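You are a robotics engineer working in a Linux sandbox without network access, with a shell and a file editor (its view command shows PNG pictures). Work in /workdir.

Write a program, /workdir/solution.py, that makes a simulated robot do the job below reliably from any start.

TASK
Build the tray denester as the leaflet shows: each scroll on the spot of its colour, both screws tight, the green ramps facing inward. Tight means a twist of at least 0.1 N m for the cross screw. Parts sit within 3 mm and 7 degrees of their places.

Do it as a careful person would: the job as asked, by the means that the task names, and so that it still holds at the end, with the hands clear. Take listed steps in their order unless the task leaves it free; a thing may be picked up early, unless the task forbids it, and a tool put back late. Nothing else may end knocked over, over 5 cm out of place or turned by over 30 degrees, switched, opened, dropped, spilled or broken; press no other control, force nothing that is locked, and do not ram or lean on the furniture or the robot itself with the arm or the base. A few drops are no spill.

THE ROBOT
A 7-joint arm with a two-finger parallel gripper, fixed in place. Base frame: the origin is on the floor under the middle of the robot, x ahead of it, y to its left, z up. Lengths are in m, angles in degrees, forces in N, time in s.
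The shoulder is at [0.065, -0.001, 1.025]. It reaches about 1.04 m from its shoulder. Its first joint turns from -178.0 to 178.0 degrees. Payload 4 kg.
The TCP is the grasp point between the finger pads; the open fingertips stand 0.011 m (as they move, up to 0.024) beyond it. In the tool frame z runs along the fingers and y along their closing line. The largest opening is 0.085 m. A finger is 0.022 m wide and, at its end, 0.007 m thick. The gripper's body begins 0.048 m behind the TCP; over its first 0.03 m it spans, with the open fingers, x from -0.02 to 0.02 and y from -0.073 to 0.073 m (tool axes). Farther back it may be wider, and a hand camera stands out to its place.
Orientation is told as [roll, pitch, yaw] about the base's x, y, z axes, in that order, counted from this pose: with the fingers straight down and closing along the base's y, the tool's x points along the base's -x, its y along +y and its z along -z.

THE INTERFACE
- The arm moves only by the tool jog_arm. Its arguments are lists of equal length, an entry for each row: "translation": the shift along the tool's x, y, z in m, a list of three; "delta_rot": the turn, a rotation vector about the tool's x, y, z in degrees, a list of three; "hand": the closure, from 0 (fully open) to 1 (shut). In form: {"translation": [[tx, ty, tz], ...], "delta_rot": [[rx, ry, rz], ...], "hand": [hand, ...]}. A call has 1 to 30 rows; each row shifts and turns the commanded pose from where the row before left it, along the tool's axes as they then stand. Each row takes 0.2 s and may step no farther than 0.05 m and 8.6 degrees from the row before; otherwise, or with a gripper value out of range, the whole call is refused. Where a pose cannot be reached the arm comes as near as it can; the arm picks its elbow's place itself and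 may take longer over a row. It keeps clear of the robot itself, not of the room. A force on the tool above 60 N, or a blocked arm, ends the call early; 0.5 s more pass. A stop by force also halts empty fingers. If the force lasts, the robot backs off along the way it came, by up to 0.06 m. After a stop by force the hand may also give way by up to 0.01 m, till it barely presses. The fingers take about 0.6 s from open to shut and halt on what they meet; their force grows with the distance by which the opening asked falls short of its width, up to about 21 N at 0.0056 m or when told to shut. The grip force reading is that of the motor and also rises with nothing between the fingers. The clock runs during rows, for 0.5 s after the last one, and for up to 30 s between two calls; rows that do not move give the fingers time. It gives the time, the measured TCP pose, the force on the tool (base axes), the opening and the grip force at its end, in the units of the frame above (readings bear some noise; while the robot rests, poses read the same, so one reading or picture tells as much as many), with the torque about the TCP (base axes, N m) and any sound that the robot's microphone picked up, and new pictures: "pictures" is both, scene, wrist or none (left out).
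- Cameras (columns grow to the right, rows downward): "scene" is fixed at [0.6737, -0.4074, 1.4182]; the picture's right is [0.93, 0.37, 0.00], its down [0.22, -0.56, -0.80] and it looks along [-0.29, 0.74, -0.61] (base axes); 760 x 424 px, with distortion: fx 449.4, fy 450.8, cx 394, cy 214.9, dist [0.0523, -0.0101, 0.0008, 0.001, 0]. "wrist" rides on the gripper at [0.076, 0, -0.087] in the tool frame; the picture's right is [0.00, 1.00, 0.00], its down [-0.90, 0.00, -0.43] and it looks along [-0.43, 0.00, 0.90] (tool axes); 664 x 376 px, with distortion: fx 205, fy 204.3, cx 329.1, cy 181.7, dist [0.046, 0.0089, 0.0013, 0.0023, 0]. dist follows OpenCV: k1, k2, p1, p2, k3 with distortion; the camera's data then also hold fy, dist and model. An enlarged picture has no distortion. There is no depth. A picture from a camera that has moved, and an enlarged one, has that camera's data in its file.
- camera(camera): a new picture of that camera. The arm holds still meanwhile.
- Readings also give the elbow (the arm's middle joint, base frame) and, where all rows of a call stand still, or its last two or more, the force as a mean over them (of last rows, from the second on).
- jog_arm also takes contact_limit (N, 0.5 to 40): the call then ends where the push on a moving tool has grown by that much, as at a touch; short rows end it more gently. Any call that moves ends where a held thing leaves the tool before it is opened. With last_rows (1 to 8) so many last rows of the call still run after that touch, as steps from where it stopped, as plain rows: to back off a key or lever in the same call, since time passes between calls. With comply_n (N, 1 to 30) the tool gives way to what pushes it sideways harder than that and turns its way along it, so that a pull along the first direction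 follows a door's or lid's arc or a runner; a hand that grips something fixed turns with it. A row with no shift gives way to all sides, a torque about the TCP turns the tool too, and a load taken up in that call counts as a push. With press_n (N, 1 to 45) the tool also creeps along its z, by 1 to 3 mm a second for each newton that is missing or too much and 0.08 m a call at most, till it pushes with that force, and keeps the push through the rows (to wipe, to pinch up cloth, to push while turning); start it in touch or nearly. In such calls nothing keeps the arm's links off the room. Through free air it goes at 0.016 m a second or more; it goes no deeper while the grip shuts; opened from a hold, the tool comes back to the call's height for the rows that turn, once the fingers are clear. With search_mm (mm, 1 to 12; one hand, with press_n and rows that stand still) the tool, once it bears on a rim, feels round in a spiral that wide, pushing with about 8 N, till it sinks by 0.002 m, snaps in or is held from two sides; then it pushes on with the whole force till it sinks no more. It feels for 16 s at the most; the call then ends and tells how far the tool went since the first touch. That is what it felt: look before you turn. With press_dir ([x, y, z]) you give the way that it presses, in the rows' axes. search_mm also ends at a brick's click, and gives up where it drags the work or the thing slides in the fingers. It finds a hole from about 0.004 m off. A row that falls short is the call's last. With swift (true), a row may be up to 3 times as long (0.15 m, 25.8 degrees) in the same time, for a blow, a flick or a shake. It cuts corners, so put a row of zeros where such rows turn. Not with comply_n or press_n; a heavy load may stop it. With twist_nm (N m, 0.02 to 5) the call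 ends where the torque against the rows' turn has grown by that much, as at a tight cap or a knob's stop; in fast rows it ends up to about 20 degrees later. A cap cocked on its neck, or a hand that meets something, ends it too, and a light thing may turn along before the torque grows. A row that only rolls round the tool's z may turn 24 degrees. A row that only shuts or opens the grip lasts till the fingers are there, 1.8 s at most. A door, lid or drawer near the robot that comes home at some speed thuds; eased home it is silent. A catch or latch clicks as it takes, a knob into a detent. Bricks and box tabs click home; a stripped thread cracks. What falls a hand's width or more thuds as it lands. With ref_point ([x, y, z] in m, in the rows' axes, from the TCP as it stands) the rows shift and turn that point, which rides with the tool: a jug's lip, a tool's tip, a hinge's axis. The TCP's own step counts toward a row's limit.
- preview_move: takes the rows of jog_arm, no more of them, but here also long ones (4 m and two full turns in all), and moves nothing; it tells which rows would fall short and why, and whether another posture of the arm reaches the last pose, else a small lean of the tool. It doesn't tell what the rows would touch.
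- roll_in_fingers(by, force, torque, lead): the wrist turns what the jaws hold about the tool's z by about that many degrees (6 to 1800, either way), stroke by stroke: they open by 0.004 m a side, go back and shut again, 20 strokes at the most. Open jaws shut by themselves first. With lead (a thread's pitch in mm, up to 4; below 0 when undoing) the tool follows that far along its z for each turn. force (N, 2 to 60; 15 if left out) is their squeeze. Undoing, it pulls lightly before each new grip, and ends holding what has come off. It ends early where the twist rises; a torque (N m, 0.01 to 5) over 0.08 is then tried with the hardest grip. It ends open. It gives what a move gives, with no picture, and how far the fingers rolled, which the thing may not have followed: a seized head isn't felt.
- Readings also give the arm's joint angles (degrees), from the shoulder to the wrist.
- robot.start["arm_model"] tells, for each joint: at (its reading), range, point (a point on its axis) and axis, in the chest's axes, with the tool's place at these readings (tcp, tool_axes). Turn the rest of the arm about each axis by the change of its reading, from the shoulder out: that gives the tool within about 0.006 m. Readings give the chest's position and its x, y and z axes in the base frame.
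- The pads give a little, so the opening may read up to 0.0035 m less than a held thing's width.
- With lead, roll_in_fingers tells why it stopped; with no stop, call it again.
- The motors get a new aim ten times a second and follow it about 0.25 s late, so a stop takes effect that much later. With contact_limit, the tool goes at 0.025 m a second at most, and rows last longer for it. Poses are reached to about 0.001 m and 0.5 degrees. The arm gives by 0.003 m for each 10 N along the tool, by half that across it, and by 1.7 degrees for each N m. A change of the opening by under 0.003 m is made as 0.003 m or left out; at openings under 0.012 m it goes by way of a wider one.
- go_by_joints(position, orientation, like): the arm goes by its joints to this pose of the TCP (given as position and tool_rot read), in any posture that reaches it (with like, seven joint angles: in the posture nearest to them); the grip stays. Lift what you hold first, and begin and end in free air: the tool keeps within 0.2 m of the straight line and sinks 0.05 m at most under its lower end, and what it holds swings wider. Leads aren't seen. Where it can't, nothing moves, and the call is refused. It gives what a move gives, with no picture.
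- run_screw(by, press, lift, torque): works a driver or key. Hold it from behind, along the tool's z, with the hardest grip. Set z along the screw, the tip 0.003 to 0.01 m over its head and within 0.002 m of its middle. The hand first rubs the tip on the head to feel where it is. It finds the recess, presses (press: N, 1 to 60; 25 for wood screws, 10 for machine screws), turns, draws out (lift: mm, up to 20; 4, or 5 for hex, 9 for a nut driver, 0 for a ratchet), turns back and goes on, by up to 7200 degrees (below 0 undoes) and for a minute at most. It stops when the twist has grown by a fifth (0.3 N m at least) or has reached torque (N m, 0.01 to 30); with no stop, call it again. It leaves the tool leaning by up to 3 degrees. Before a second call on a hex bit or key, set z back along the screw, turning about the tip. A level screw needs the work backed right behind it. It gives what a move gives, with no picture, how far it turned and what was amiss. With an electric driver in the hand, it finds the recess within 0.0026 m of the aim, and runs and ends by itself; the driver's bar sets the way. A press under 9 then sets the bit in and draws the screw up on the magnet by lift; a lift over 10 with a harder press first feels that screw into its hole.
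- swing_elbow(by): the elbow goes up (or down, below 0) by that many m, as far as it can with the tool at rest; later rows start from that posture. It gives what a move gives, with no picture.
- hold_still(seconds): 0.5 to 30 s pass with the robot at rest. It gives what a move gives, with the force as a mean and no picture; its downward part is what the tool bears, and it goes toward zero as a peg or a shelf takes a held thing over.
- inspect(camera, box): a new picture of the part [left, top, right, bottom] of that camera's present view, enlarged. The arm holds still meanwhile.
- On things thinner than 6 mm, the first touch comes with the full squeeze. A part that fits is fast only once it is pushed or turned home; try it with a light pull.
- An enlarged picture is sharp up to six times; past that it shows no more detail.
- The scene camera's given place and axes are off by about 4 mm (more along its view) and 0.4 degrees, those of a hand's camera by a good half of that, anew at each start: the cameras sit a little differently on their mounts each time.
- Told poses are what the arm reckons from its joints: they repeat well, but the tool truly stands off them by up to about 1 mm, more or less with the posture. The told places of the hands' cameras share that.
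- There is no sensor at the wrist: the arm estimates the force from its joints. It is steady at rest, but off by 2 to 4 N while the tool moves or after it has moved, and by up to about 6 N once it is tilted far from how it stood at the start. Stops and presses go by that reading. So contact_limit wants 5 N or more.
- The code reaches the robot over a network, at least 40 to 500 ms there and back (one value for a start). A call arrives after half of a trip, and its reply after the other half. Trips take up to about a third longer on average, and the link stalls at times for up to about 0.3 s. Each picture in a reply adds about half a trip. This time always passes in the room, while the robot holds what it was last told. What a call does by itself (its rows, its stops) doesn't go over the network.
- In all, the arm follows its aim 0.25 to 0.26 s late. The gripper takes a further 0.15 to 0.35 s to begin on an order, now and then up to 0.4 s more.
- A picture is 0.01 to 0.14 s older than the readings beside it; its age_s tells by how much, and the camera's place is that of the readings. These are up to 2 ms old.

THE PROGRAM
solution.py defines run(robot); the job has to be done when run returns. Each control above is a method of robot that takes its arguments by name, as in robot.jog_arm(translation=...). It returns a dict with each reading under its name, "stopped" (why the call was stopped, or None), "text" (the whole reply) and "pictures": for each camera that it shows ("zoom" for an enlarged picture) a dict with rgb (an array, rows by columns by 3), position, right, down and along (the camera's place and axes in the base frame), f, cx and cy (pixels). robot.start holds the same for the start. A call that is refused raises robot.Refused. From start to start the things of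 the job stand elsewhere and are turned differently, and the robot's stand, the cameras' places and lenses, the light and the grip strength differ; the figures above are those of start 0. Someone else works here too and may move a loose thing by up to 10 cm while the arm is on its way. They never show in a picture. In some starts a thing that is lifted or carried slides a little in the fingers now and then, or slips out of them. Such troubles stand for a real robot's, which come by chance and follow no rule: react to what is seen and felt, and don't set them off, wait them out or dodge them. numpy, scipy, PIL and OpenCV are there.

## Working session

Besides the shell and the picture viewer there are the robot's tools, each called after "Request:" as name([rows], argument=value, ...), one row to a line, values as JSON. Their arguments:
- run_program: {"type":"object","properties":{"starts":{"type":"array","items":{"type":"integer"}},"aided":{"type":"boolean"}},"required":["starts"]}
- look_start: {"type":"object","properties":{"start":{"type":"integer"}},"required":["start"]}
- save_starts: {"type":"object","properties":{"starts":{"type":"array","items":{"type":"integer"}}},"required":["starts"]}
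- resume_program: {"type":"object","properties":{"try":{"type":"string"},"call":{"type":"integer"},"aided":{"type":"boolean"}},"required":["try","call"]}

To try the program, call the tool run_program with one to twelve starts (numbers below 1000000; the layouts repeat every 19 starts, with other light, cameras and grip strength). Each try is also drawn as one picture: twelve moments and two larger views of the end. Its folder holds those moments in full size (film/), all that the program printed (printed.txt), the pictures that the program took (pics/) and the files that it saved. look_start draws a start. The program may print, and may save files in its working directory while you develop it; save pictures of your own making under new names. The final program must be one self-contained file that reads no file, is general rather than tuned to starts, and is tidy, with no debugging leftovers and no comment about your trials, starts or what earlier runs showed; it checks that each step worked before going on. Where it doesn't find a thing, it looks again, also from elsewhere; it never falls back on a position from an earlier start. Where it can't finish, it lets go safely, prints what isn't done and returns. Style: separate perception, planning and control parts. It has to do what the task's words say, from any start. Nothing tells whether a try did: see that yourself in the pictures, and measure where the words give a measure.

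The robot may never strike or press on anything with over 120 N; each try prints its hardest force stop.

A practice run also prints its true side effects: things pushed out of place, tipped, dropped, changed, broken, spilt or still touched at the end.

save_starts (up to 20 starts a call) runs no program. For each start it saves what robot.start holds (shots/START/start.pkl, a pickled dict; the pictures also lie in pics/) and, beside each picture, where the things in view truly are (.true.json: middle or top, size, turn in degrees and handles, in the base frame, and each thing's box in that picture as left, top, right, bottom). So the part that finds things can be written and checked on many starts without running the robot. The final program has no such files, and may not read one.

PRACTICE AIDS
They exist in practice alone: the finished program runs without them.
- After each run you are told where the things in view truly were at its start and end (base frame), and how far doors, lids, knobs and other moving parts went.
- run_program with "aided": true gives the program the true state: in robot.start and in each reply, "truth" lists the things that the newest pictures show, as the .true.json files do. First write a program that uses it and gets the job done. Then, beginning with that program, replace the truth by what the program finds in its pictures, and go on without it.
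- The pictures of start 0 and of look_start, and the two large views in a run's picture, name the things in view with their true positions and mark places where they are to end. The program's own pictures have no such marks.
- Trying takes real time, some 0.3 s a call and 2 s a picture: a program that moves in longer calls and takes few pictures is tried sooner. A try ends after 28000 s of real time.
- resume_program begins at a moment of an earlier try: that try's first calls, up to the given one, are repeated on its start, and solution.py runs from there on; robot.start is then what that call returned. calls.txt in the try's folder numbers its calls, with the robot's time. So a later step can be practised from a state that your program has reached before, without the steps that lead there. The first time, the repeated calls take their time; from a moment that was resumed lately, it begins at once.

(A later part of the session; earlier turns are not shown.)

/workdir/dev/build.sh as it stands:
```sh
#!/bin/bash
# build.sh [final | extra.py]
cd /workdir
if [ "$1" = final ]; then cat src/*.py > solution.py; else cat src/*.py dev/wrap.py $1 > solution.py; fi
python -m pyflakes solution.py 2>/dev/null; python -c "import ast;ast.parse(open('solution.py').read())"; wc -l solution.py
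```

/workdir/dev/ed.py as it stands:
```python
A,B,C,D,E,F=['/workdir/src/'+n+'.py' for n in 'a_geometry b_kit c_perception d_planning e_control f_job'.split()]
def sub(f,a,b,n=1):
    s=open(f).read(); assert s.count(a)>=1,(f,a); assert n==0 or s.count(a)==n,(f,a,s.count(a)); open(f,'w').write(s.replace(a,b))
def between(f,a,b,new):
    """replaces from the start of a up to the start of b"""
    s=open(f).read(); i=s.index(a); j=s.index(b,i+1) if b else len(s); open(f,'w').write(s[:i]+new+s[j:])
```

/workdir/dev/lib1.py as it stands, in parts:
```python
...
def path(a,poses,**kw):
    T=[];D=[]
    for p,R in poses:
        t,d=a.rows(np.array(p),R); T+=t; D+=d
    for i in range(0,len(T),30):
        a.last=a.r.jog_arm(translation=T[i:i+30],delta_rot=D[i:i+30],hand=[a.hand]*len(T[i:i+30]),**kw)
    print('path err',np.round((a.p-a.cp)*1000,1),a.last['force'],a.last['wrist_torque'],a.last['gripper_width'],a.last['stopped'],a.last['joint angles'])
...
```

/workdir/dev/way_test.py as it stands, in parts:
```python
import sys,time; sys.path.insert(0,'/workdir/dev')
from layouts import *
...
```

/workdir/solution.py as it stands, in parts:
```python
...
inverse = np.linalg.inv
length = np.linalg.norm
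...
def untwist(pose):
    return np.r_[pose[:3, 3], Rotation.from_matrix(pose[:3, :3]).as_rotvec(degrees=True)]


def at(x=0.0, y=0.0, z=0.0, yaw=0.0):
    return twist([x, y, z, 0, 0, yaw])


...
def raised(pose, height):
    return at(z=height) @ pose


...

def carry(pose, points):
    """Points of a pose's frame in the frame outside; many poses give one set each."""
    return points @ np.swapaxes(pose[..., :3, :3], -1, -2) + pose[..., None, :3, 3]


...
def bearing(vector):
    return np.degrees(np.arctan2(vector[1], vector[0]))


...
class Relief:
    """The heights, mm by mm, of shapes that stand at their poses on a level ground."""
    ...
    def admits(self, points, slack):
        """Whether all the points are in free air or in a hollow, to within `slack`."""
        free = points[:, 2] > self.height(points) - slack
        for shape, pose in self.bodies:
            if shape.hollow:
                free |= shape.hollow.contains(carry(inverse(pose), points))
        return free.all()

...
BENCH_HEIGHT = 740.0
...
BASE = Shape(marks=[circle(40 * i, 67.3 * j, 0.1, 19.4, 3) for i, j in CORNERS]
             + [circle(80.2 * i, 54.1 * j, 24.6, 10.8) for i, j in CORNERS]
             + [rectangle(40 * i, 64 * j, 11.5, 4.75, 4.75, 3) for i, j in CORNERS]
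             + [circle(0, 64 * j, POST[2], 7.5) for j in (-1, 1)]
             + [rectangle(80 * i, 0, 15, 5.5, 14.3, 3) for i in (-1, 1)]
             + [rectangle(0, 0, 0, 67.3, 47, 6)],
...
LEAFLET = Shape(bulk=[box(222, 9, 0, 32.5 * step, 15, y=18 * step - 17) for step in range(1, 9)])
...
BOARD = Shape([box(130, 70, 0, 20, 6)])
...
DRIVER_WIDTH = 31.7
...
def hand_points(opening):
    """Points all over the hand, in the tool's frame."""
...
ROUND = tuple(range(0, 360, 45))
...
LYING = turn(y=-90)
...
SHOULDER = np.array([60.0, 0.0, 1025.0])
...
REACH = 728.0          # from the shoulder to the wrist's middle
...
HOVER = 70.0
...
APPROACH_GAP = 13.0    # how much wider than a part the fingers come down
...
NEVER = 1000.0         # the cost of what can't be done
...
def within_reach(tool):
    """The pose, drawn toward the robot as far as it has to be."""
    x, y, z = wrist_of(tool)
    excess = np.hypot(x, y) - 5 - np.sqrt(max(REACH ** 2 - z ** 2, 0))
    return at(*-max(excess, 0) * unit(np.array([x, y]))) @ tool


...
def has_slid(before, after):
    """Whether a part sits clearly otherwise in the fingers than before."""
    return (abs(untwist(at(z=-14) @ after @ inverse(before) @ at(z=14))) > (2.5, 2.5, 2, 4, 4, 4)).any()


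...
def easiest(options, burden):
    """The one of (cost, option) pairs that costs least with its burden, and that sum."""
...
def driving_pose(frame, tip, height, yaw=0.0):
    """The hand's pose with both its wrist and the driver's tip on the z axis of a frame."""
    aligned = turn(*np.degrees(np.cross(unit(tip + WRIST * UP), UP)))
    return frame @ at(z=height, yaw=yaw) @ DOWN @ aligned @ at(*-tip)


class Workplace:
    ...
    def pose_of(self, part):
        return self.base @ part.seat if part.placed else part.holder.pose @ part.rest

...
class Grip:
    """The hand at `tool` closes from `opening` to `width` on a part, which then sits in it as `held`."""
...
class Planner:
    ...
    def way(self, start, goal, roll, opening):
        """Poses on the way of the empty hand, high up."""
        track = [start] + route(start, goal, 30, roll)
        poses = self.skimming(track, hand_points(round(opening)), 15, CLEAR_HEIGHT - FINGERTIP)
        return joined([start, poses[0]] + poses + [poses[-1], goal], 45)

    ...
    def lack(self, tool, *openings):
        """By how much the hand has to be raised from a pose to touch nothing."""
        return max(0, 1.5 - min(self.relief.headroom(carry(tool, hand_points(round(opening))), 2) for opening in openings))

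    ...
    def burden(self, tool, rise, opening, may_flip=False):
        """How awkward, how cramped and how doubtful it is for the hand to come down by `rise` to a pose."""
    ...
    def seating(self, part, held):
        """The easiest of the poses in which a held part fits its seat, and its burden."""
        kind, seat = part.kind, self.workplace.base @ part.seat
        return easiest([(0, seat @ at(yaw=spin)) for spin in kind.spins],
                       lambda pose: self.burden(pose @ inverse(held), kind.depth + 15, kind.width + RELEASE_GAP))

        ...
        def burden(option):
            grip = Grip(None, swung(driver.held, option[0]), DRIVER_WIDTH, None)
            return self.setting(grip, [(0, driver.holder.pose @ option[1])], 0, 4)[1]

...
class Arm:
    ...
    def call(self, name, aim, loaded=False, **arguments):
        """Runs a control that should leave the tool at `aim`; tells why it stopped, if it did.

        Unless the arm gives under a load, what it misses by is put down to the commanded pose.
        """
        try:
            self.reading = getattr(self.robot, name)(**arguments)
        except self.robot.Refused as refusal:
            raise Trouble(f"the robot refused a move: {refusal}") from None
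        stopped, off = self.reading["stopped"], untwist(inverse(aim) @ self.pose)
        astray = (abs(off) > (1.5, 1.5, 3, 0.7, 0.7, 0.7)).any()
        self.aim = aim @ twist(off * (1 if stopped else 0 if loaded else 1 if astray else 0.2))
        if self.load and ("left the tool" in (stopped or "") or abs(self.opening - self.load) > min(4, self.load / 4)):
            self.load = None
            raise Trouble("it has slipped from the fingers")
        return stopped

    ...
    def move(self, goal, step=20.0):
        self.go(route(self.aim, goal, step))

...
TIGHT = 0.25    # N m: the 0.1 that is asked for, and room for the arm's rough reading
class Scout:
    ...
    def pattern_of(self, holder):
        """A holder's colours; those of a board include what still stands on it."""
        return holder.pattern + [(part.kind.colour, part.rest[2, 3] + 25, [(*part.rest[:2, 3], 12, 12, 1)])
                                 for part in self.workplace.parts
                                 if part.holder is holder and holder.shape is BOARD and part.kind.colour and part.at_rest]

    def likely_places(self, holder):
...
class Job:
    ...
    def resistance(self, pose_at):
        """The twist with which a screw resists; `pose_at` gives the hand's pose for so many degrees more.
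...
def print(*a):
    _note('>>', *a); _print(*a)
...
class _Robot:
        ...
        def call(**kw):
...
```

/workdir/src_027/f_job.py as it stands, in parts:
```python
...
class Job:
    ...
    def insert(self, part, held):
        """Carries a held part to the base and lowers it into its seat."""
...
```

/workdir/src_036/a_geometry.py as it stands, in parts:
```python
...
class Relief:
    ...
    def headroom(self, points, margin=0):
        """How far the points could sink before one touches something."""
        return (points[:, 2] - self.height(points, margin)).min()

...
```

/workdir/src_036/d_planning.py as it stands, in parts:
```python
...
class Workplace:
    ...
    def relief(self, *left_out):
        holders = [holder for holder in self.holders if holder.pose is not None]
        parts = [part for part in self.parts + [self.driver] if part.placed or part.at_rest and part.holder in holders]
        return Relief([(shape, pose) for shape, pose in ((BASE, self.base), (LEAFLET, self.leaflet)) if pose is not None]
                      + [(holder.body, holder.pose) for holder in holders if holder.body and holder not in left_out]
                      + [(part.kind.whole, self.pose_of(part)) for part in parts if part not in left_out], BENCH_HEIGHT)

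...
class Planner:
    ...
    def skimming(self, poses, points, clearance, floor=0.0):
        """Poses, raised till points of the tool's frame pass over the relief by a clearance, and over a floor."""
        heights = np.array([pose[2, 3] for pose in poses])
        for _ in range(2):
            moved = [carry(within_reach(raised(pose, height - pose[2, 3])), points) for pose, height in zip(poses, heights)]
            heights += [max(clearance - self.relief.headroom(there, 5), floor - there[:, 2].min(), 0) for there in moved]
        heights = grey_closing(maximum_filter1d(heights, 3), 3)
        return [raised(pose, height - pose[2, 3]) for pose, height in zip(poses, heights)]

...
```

```bash
cd /workdir && timeout 500 python dev/way_test.py 0 5 2>&1 | cut -c1-600 && python - <<'E'
import sys; sys.path.insert(0,'/workdir/dev')
from ed import *
sub(D,"self.relief.headroom(there, 5), floor","self.relief.headroom(there, 8), floor")
E
timeout 500 python dev/way_test.py 0 5 2>&1 | cut -c1-600; awk 'length>120 {print FILENAME": "FNR": "length}' src/*.py
```

```text
0 10s scr 4L 48r h7 f25/32 | scr 3L 41r h7 f25/33 | scr 3L 42r h7 f7/29 | scr 3L 41r h7 f10/32 | bar 4L 44r h8 f32/54 | bar 2L 38r h8 f31/51 | scr 3L 35r h7 f12/31 | scr 3L 29r h7 f17/31 | dri 2L 57r h11 f21/31 | gui 4L 54r h7 f8/22 | gui 2L 33r h7 f15/23 | rod 4L 54r h7 f7/26 | rod 2L 29r h7 f7/27 | rod 3L 43r h7 f7/19 | rod 2L 31r h7 f7/27 | fra 3L 48r h10 f146/166
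5 10s scr 4L 57r h7 f24/33 | scr 4L 42r h7 f23/33 | scr 3L 44r h7 f7/28 | scr 3L 45r h7 f7/28 | bar 4L 47r h8 f29/40 | bar 3L 41r h7 f30/53 | scr 3L 31r h7 f10/29 | scr 3L 32r h7 f15/28 | dri 2L 55r h11 f21/33 | gui 4L 68r h7 f8/17 | gui 3L 38r h7 f14/19 | rod 4L 47r h7 f7/20 | rod 2L 28r h7 f7/28 | rod 3L 45r h7 f7/20 | rod 3L 36r h7 f7/24 | fra 3L 45r h8 f147/169
0 10s scr 3L 47r h7 f26/32 | scr 3L 40r h7 f25/33 | scr 2L 41r h7 f7/27 | scr 2L 41r h7 f10/33 | bar 4L 44r h8 f33/56 | bar 2L 39r h8 f32/55 | scr 3L 35r h7 f13/31 | scr 2L 30r h7 f18/32 | dri 2L 57r h11 f21/31 | gui 4L 54r h7 f13/23 | gui 2L 34r h7 f15/24 | rod 4L 54r h7 f7/27 | rod 3L 29r h7 f7/27 | rod 3L 43r h7 f7/21 | rod 2L 31r h7 f7/27 | fra 3L 48r h10 f146/169
5 10s scr 4L 57r h7 f27/38 | scr 4L 43r h7 f23/36 | scr 2L 47r h7 f7/28 | scr 2L 44r h7 f7/32 | bar 5L 47r h8 f29/40 | bar 2L 41r h8 f30/54 | scr 2L 33r h7 f14/28 | scr 3L 32r h7 f18/31 | dri 2L 53r h11 f21/34 | gui 4L 68r h7 f10/21 | gui 3L 40r h7 f14/23 | rod 4L 47r h7 f7/22 | rod 2L 28r h7 f7/28 | rod 3L 45r h7 f7/20 | rod 3L 36r h7 f7/24 | fra 2L 45r h8 f160/172
src/b_kit.py: 64: 132
src/b_kit.py: 223: 134
src/c_perception.py: 246: 121
src/d_planning.py: 57: 124
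src/d_planning.py: 84: 124
src/d_planning.py: 128: 122
src/d_planning.py: 214: 121
src/d_planning.py: 272: 123
src/d_planning.py: 300: 128
src/d_planning.py: 303: 122
src/d_planning.py: 310: 124
src/d_planning.py: 311: 121
src/d_planning.py: 317: 123
src/d_planning.py: 349: 127
src/d_planning.py: 352: 123
src/d_planning.py: 362: 124
src/d_planning.py: 411: 123
src/d_planning.py: 412: 124
src/d_planning.py: 473: 121
src/e_control.py: 110: 121
src/f_job.py: 6: 121
src/f_job.py: 106: 122
src/f_job.py: 131: 122
src/f_job.py: 169: 125
src/f_job.py: 206: 129
src/f_job.py: 470: 124
```

```bash
cd /workdir && for f in src/*.py; do awk -v f=$f 'length>120 {print f": "FNR": "$0}' $f; done
```

```text
src/b_kit.py: 64: DRIVER_PATTERN = [("blue", 18, [(43, 0, 10, 9, 1)]), ("dark", 18, [(0, 0, 26, 11, 1), (0, 30, 26, 6, -0.3), (0, -30, 26, 6, -0.3)]),
src/b_kit.py: 223:            pinches((70, 84, 56, 98, 112, 42, 28), 70, 11.9), lays=[LYING], shallower=12, hole=17, fall=7.5, ways=ANY_WAY, round=True))
src/c_perception.py: 246:             if len(starts) < 3 and all(length(carry(trial, probe) - carry(start @ own, probe), axis=1).max() > 2.5 * step
src/d_planning.py: 57:     return 0.5 * excess.sum() + 0.03 * roll + NEVER * (far > REACH or near < 330 or roll > 165 or bend > 116 or swivel > 95)
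src/d_planning.py: 84:     """How much of its turn a thing has made at points between two ends, if it turns along a stretch (0 to 1) of the way."""
src/d_planning.py: 128:     ring = [point + 1.6 * radius * at(yaw=bearing(point - SHOULDER) + yaw)[:3, 0] for yaw in (0, 60, -60, 120, -120, 180)]
src/d_planning.py: 214:         return Relief([(shape, pose) for shape, pose in ((BASE, self.base), (LEAFLET, self.leaflet)) if pose is not None]
src/d_planning.py: 272:         poses = [at(*place, BENCH_HEIGHT) @ turns[round(share * (len(turns) - 1))] for place, share in zip(places, shares)]
src/d_planning.py: 300:         toward_edge = np.maximum(np.ptp(body, axis=0)[:2].max() / 2 - 120 - carry(inverse(self.workplace.base), cells)[:, 1], 0)
src/d_planning.py: 303:         path = np.pad(np.vstack([ends[:1], path[1:-1], ends[1:]])[:, :2], ((6, 6), (0, 0)), "reflect", reflect_type="odd")
src/d_planning.py: 310:             moved = [carry(within_reach(raised(pose, height - pose[2, 3])), points) for pose, height in zip(poses, heights)]
src/d_planning.py: 311:             heights += [max(clearance - self.relief.headroom(there, 8), floor - there[:, 2].min(), 0) for there in moved]
src/d_planning.py: 317:         return max(0, 1.5 - min(self.relief.headroom(carry(tool, hand_points(round(opening))), 2) for opening in openings))
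src/d_planning.py: 349:         return easiest(options, lambda grip: self.burden(grip.tool, HOVER, grip.opening) + self.seating(part, grip.held)[1])[0]
src/d_planning.py: 352:         """A grip across the handle of the driver that lies on the bench, with the hand's camera over its butt, or None."""
src/d_planning.py: 362:                 options.append((0.3 * np.hypot(roll, pitch) + pad, Grip(tool, inverse(tool) @ pose, DRIVER_WIDTH, opening)))
src/d_planning.py: 411:                     cost = pinch_cost + 0.3 * (abs(tilt) + abs(roll)) + APPROACH_GAP - gap + 0.005 * pitch ** 2 + 40 / bite
src/d_planning.py: 412:                     found.append((cost + self.burden(tool, 40, opening), Grip(tool, inverse(tool) @ taken, width, opening)))
src/d_planning.py: 473:                     if all(self.relief.admits(carry(pose, body), 4) and self.lack(pose, grip.width) < 1 for pose in way):
src/e_control.py: 110:         self.call("go_by_joints", home, position=(home[:3, 3] / 1000).tolist(), orientation=angles.tolist(), like=joints)
src/f_job.py: 6: NUDGES = [at(), at()] + [at(yaw=yaw) @ at(x=far) @ at(yaw=-yaw) for far, yaws in ((1.3, (0, 180, 90, 270)), (2.2, ROUND))
src/f_job.py: 106:                                  if part.holder is holder and holder.shape is BOARD and part.kind.colour and part.at_rest]
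src/f_job.py: 131:                     moved = holder.pose is None or (abs(untwist(inverse(holder.pose) @ found)) > (5, 5, 5, 2, 2, 2)).any()
src/f_job.py: 169:         """A view of the driver's tip over a bar, and the tip's place in the tool's frame, or None if it isn't near `tip`."""
src/f_job.py: 206:                     doubtful.append((merit - 0.1 * sum(length(middles[k] - miss) < 15 + size / 2 for miss in part.misses), pose))
src/f_job.py: 470:         tight = bool(stopped) and self.resistance(lambda more: driving_pose(frame, tip, pressing - 0.7, yaw - more)) > TIGHT
```

```bash
cd /workdir && python - <<'E'
import sys; sys.path.insert(0,'/workdir/dev')
from ed import *
sub(B,'''DRIVER_PATTERN = [("blue", 18, [(43, 0, 10, 9, 1)]), ("dark", 18, [(0, 0, 26, 11, 1), (0, 30, 26, 6, -0.3), (0, -30, 26, 6, -0.3)]),
''','''DRIVER_PATTERN = [("blue", 18, [(43, 0, 10, 9, 1)]),
                  ("dark", 18, [(0, 0, 26, 11, 1), (0, 30, 26, 6, -0.3), (0, -30, 26, 6, -0.3)]),
''')
sub(B,'''70, 11.9), lays=[LYING], shallower=12, hole=17''','''70, 11.9),
           lays=[LYING], shallower=12, hole=17''')
sub(C,'''            if len(starts) < 3 and all(length(carry(trial, probe) - carry(start @ own, probe), axis=1).max() > 2.5 * step
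                                       for start in starts):
''','''            gaps = (length(carry(trial, probe) - carry(start @ own, probe), axis=1).max() for start in starts)
            if len(starts) < 3 and all(gap > 2.5 * step for gap in gaps):
''')
sub(D,'''    return 0.5 * excess.sum() + 0.03 * roll + NEVER * (far > REACH or near < 330 or roll > 165 or bend > 116 or swivel > 95)
''','''    beyond = far > REACH or near < 330 or roll > 165 or bend > 116 or swivel > 95
    return 0.5 * excess.sum() + 0.03 * roll + NEVER * beyond
''')
sub(D,'''"""How much of its turn a thing has made at points between two ends, if it turns along a stretch (0 to 1) of the way."""''',
'''"""How much of its turn a thing has made at points between two ends; it turns on a stretch (0 to 1) of the way."""''')
sub(D,'''    ring = [point + 1.6 * radius * at(yaw=bearing(point - SHOULDER) + yaw)[:3, 0] for yaw in (0, 60, -60, 120, -120, 180)]
''','''    ring = [point + 1.6 * radius * at(yaw=bearing(point - SHOULDER) + yaw)[:3, 0]
            for yaw in (0, 60, -60, 120, -120, 180)]
''')
sub(D,'''        return Relief([(shape, pose) for shape, pose in ((BASE, self.base), (LEAFLET, self.leaflet)) if pose is not None]
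                      + [(holder.body, holder.pose) for holder in holders if holder.body and holder not in left_out]
                      + [(part.kind.whole, self.pose_of(part)) for part in parts if part not in left_out], BENCH_HEIGHT)
''','''        bodies = [(shape, pose) for shape, pose in ((BASE, self.base), (LEAFLET, self.leaflet)) if pose is not None]
        bodies += [(holder.body, holder.pose) for holder in holders if holder.body and holder not in left_out]
        bodies += [(part.kind.whole, self.pose_of(part)) for part in parts if part not in left_out]
        return Relief(bodies, BENCH_HEIGHT)
''')
sub(D,'''        poses = [at(*place, BENCH_HEIGHT) @ turns[round(share * (len(turns) - 1))] for place, share in zip(places, shares)]
''','''        poses = [at(*place, BENCH_HEIGHT) @ turns[round(share * (len(turns) - 1))]
                 for place, share in zip(places, shares)]
''')
sub(D,'''        toward_edge = np.maximum(np.ptp(body, axis=0)[:2].max() / 2 - 120 - carry(inverse(self.workplace.base), cells)[:, 1], 0)
''','''        inward = carry(inverse(self.workplace.base), cells)[:, 1]
        toward_edge = np.maximum(np.ptp(body, axis=0)[:2].max() / 2 - 120 - inward, 0)
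''')
sub(D,'''        path = np.pad(np.vstack([ends[:1], path[1:-1], ends[1:]])[:, :2], ((6, 6), (0, 0)), "reflect", reflect_type="odd")
''','''        path = np.vstack([ends[:1], path[1:-1], ends[1:]])[:, :2]
        path = np.pad(path, ((6, 6), (0, 0)), "reflect", reflect_type="odd")
''')
sub(D,'''            moved = [carry(within_reach(raised(pose, height - pose[2, 3])), points) for pose, height in zip(poses, heights)]
            heights += [max(clearance - self.relief.headroom(there, 8), floor - there[:, 2].min(), 0) for there in moved]
''','''            moved = [within_reach(raised(pose, height - pose[2, 3])) for pose, height in zip(poses, heights)]
            heights += [max(clearance - self.relief.headroom(there, 8), floor - there[:, 2].min(), 0)
                        for there in carry(np.array(moved), points)]
''')
sub(D,'''        return max(0, 1.5 - min(self.relief.headroom(carry(tool, hand_points(round(opening))), 2) for opening in openings))
''','''        rooms = [self.relief.headroom(carry(tool, hand_points(round(opening))), 2) for opening in openings]
        return max(0, 1.5 - min(rooms))
''')
sub(D,'''        return easiest(options, lambda grip: self.burden(grip.tool, HOVER, grip.opening) + self.seating(part, grip.held)[1])[0]
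''','''        return easiest(options, lambda grip: self.burden(grip.tool, HOVER, grip.opening)
                       + self.seating(part, grip.held)[1])[0]
''')
sub(D,'''"""A grip across the handle of the driver that lies on the bench, with the hand's camera over its butt, or None."""''',
'''"""A grip across the handle of the lying driver, with the hand's camera over its butt, or None."""''')
sub(D,'''                options.append((0.3 * np.hypot(roll, pitch) + pad, Grip(tool, inverse(tool) @ pose, DRIVER_WIDTH, opening)))
''','''                grip = Grip(tool, inverse(tool) @ pose, DRIVER_WIDTH, opening)
                options.append((0.3 * np.hypot(roll, pitch) + pad, grip))
''')
sub(D,'''                    cost = pinch_cost + 0.3 * (abs(tilt) + abs(roll)) + APPROACH_GAP - gap + 0.005 * pitch ** 2 + 40 / bite
                    found.append((cost + self.burden(tool, 40, opening), Grip(tool, inverse(tool) @ taken, width, opening)))
''','''                    cost = 0.3 * (abs(tilt) + abs(roll)) + APPROACH_GAP - gap + 0.005 * pitch ** 2 + 40 / bite
                    grip = Grip(tool, inverse(tool) @ taken, width, opening)
                    found.append((pinch_cost + cost + self.burden(tool, 40, opening), grip))
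''')
sub(D,'''                    if all(self.relief.admits(carry(pose, body), 4) and self.lack(pose, grip.width) < 1 for pose in way):
''','''                    if all(self.relief.admits(carry(pose, body), 4) and self.lack(pose, grip.width) < 1
                           for pose in way):
''')
sub(E,'''        self.call("go_by_joints", home, position=(home[:3, 3] / 1000).tolist(), orientation=angles.tolist(), like=joints)
''','''        self.call("go_by_joints", home, position=(home[:3, 3] / 1000).tolist(), orientation=angles.tolist(),
                  like=joints)
''')
sub(F,'''NUDGES = [at(), at()] + [at(yaw=yaw) @ at(x=far) @ at(yaw=-yaw) for far, yaws in ((1.3, (0, 180, 90, 270)), (2.2, ROUND))
                         for yaw in yaws]
''','''NUDGES = [at(), at()] + [at(yaw=yaw) @ at(x=far) @ at(yaw=-yaw)
                         for far, yaws in ((1.3, (0, 180, 90, 270)), (2.2, ROUND)) for yaw in yaws]
''')
sub(F,'''        return holder.pattern + [(part.kind.colour, part.rest[2, 3] + 25, [(*part.rest[:2, 3], 12, 12, 1)])
                                 for part in self.workplace.parts
                                 if part.holder is holder and holder.shape is BOARD and part.kind.colour and part.at_rest]
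''','''        standing = [part for part in self.workplace.parts if part.holder is holder and part.at_rest]
        return holder.pattern + [(part.kind.colour, part.rest[2, 3] + 25, [(*part.rest[:2, 3], 12, 12, 1)])
                                 for part in standing if holder.shape is BOARD and part.kind.colour]
''')
sub(F,'''                    moved = holder.pose is None or (abs(untwist(inverse(holder.pose) @ found)) > (5, 5, 5, 2, 2, 2)).any()
''','''                    moved = holder.pose is None or differ(holder.pose, found, (5, 5, 5, 2, 2, 2))
''')
sub(D,'''    return (abs(untwist(at(z=-14) @ after @ inverse(before) @ at(z=14))) > (2.5, 2.5, 2, 4, 4, 4)).any()
''','''    return differ(inverse(after) @ at(z=14), inverse(before) @ at(z=14), (2.5, 2.5, 2, 4, 4, 4))
''')
sub(A,'''def carry(pose, points):''','''def differ(a, b, limits):
    """Whether one pose is shifted or turned from another by more than the limits, along its axes."""
    return (abs(untwist(inverse(a) @ b)) > limits).any()


def carry(pose, points):''')
sub(E,'''        astray = (abs(off) > (1.5, 1.5, 3, 0.7, 0.7, 0.7)).any()
''','''        astray = differ(aim, self.pose, (1.5, 1.5, 3, 0.7, 0.7, 0.7))
''')
sub(F,'''"""A view of the driver's tip over a bar, and the tip's place in the tool's frame, or None if it isn't near `tip`."""''',
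'''"""A view of the driver's tip over a bar, and its place in the tool's frame, or None if it isn't near `tip`."""''')
sub(F,'''                    doubtful.append((merit - 0.1 * sum(length(middles[k] - miss) < 15 + size / 2 for miss in part.misses), pose))
''','''                    misses = sum(length(middles[k] - miss) < 15 + size / 2 for miss in part.misses)
                    doubtful.append((merit - 0.1 * misses, pose))
''')
sub(F,'''        tight = bool(stopped) and self.resistance(lambda more: driving_pose(frame, tip, pressing - 0.7, yaw - more)) > TIGHT
        arm.move(raised(arm.aim, 12 - pressing), 3)
        return tight
''','''        felt = self.resistance(lambda more: driving_pose(frame, tip, pressing - 0.7, yaw - more)) if stopped else 0
        arm.move(raised(arm.aim, 12 - pressing), 3)
        return felt > TIGHT
''')
E
for f in src/*.py; do awk -v f=$f 'length>120 {print f": "FNR": "$0}' $f; done; dev/build.sh final; timeout 500 python dev/way_test.py 0 2>&1 | cut -c1-600
python - <<'E'
import ast,re
s=open('/workdir/solution.py').read(); t=ast.parse(s)
names=[n.name for n in ast.walk(t) if isinstance(n,(ast.FunctionDef,ast.ClassDef))]+[x.id for n in t.body if isinstance(n,ast.Assign) for y in n.targets for x in ast.walk(y) if isinstance(x,ast.Name)]
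names+=[a.asname or a.name for n in t.body if isinstance(n,(ast.Import,ast.ImportFrom)) for a in n.names]
print([n for n in set(names) if len(re.findall(r'\b'+n+r'\b',s))<2])
E
grep -n -i -E "truth|start ?[0-9]|trial[s]? show|debug|todo|open\(" solution.py
```

```text
2356 solution.py
0 10s scr 3L 47r h7 f26/32 | scr 3L 40r h7 f25/33 | scr 2L 41r h7 f7/27 | scr 2L 41r h7 f10/33 | bar 4L 44r h8 f33/56 | bar 2L 39r h8 f32/55 | scr 3L 35r h7 f13/31 | scr 2L 30r h7 f18/32 | dri 2L 57r h11 f21/31 | gui 4L 54r h7 f13/23 | gui 2L 34r h7 f15/24 | rod 4L 54r h7 f7/27 | rod 3L 29r h7 f7/27 | rod 3L 43r h7 f7/21 | rod 2L 31r h7 f7/27 | fra 3L 48r h10 f146/169
[]
```

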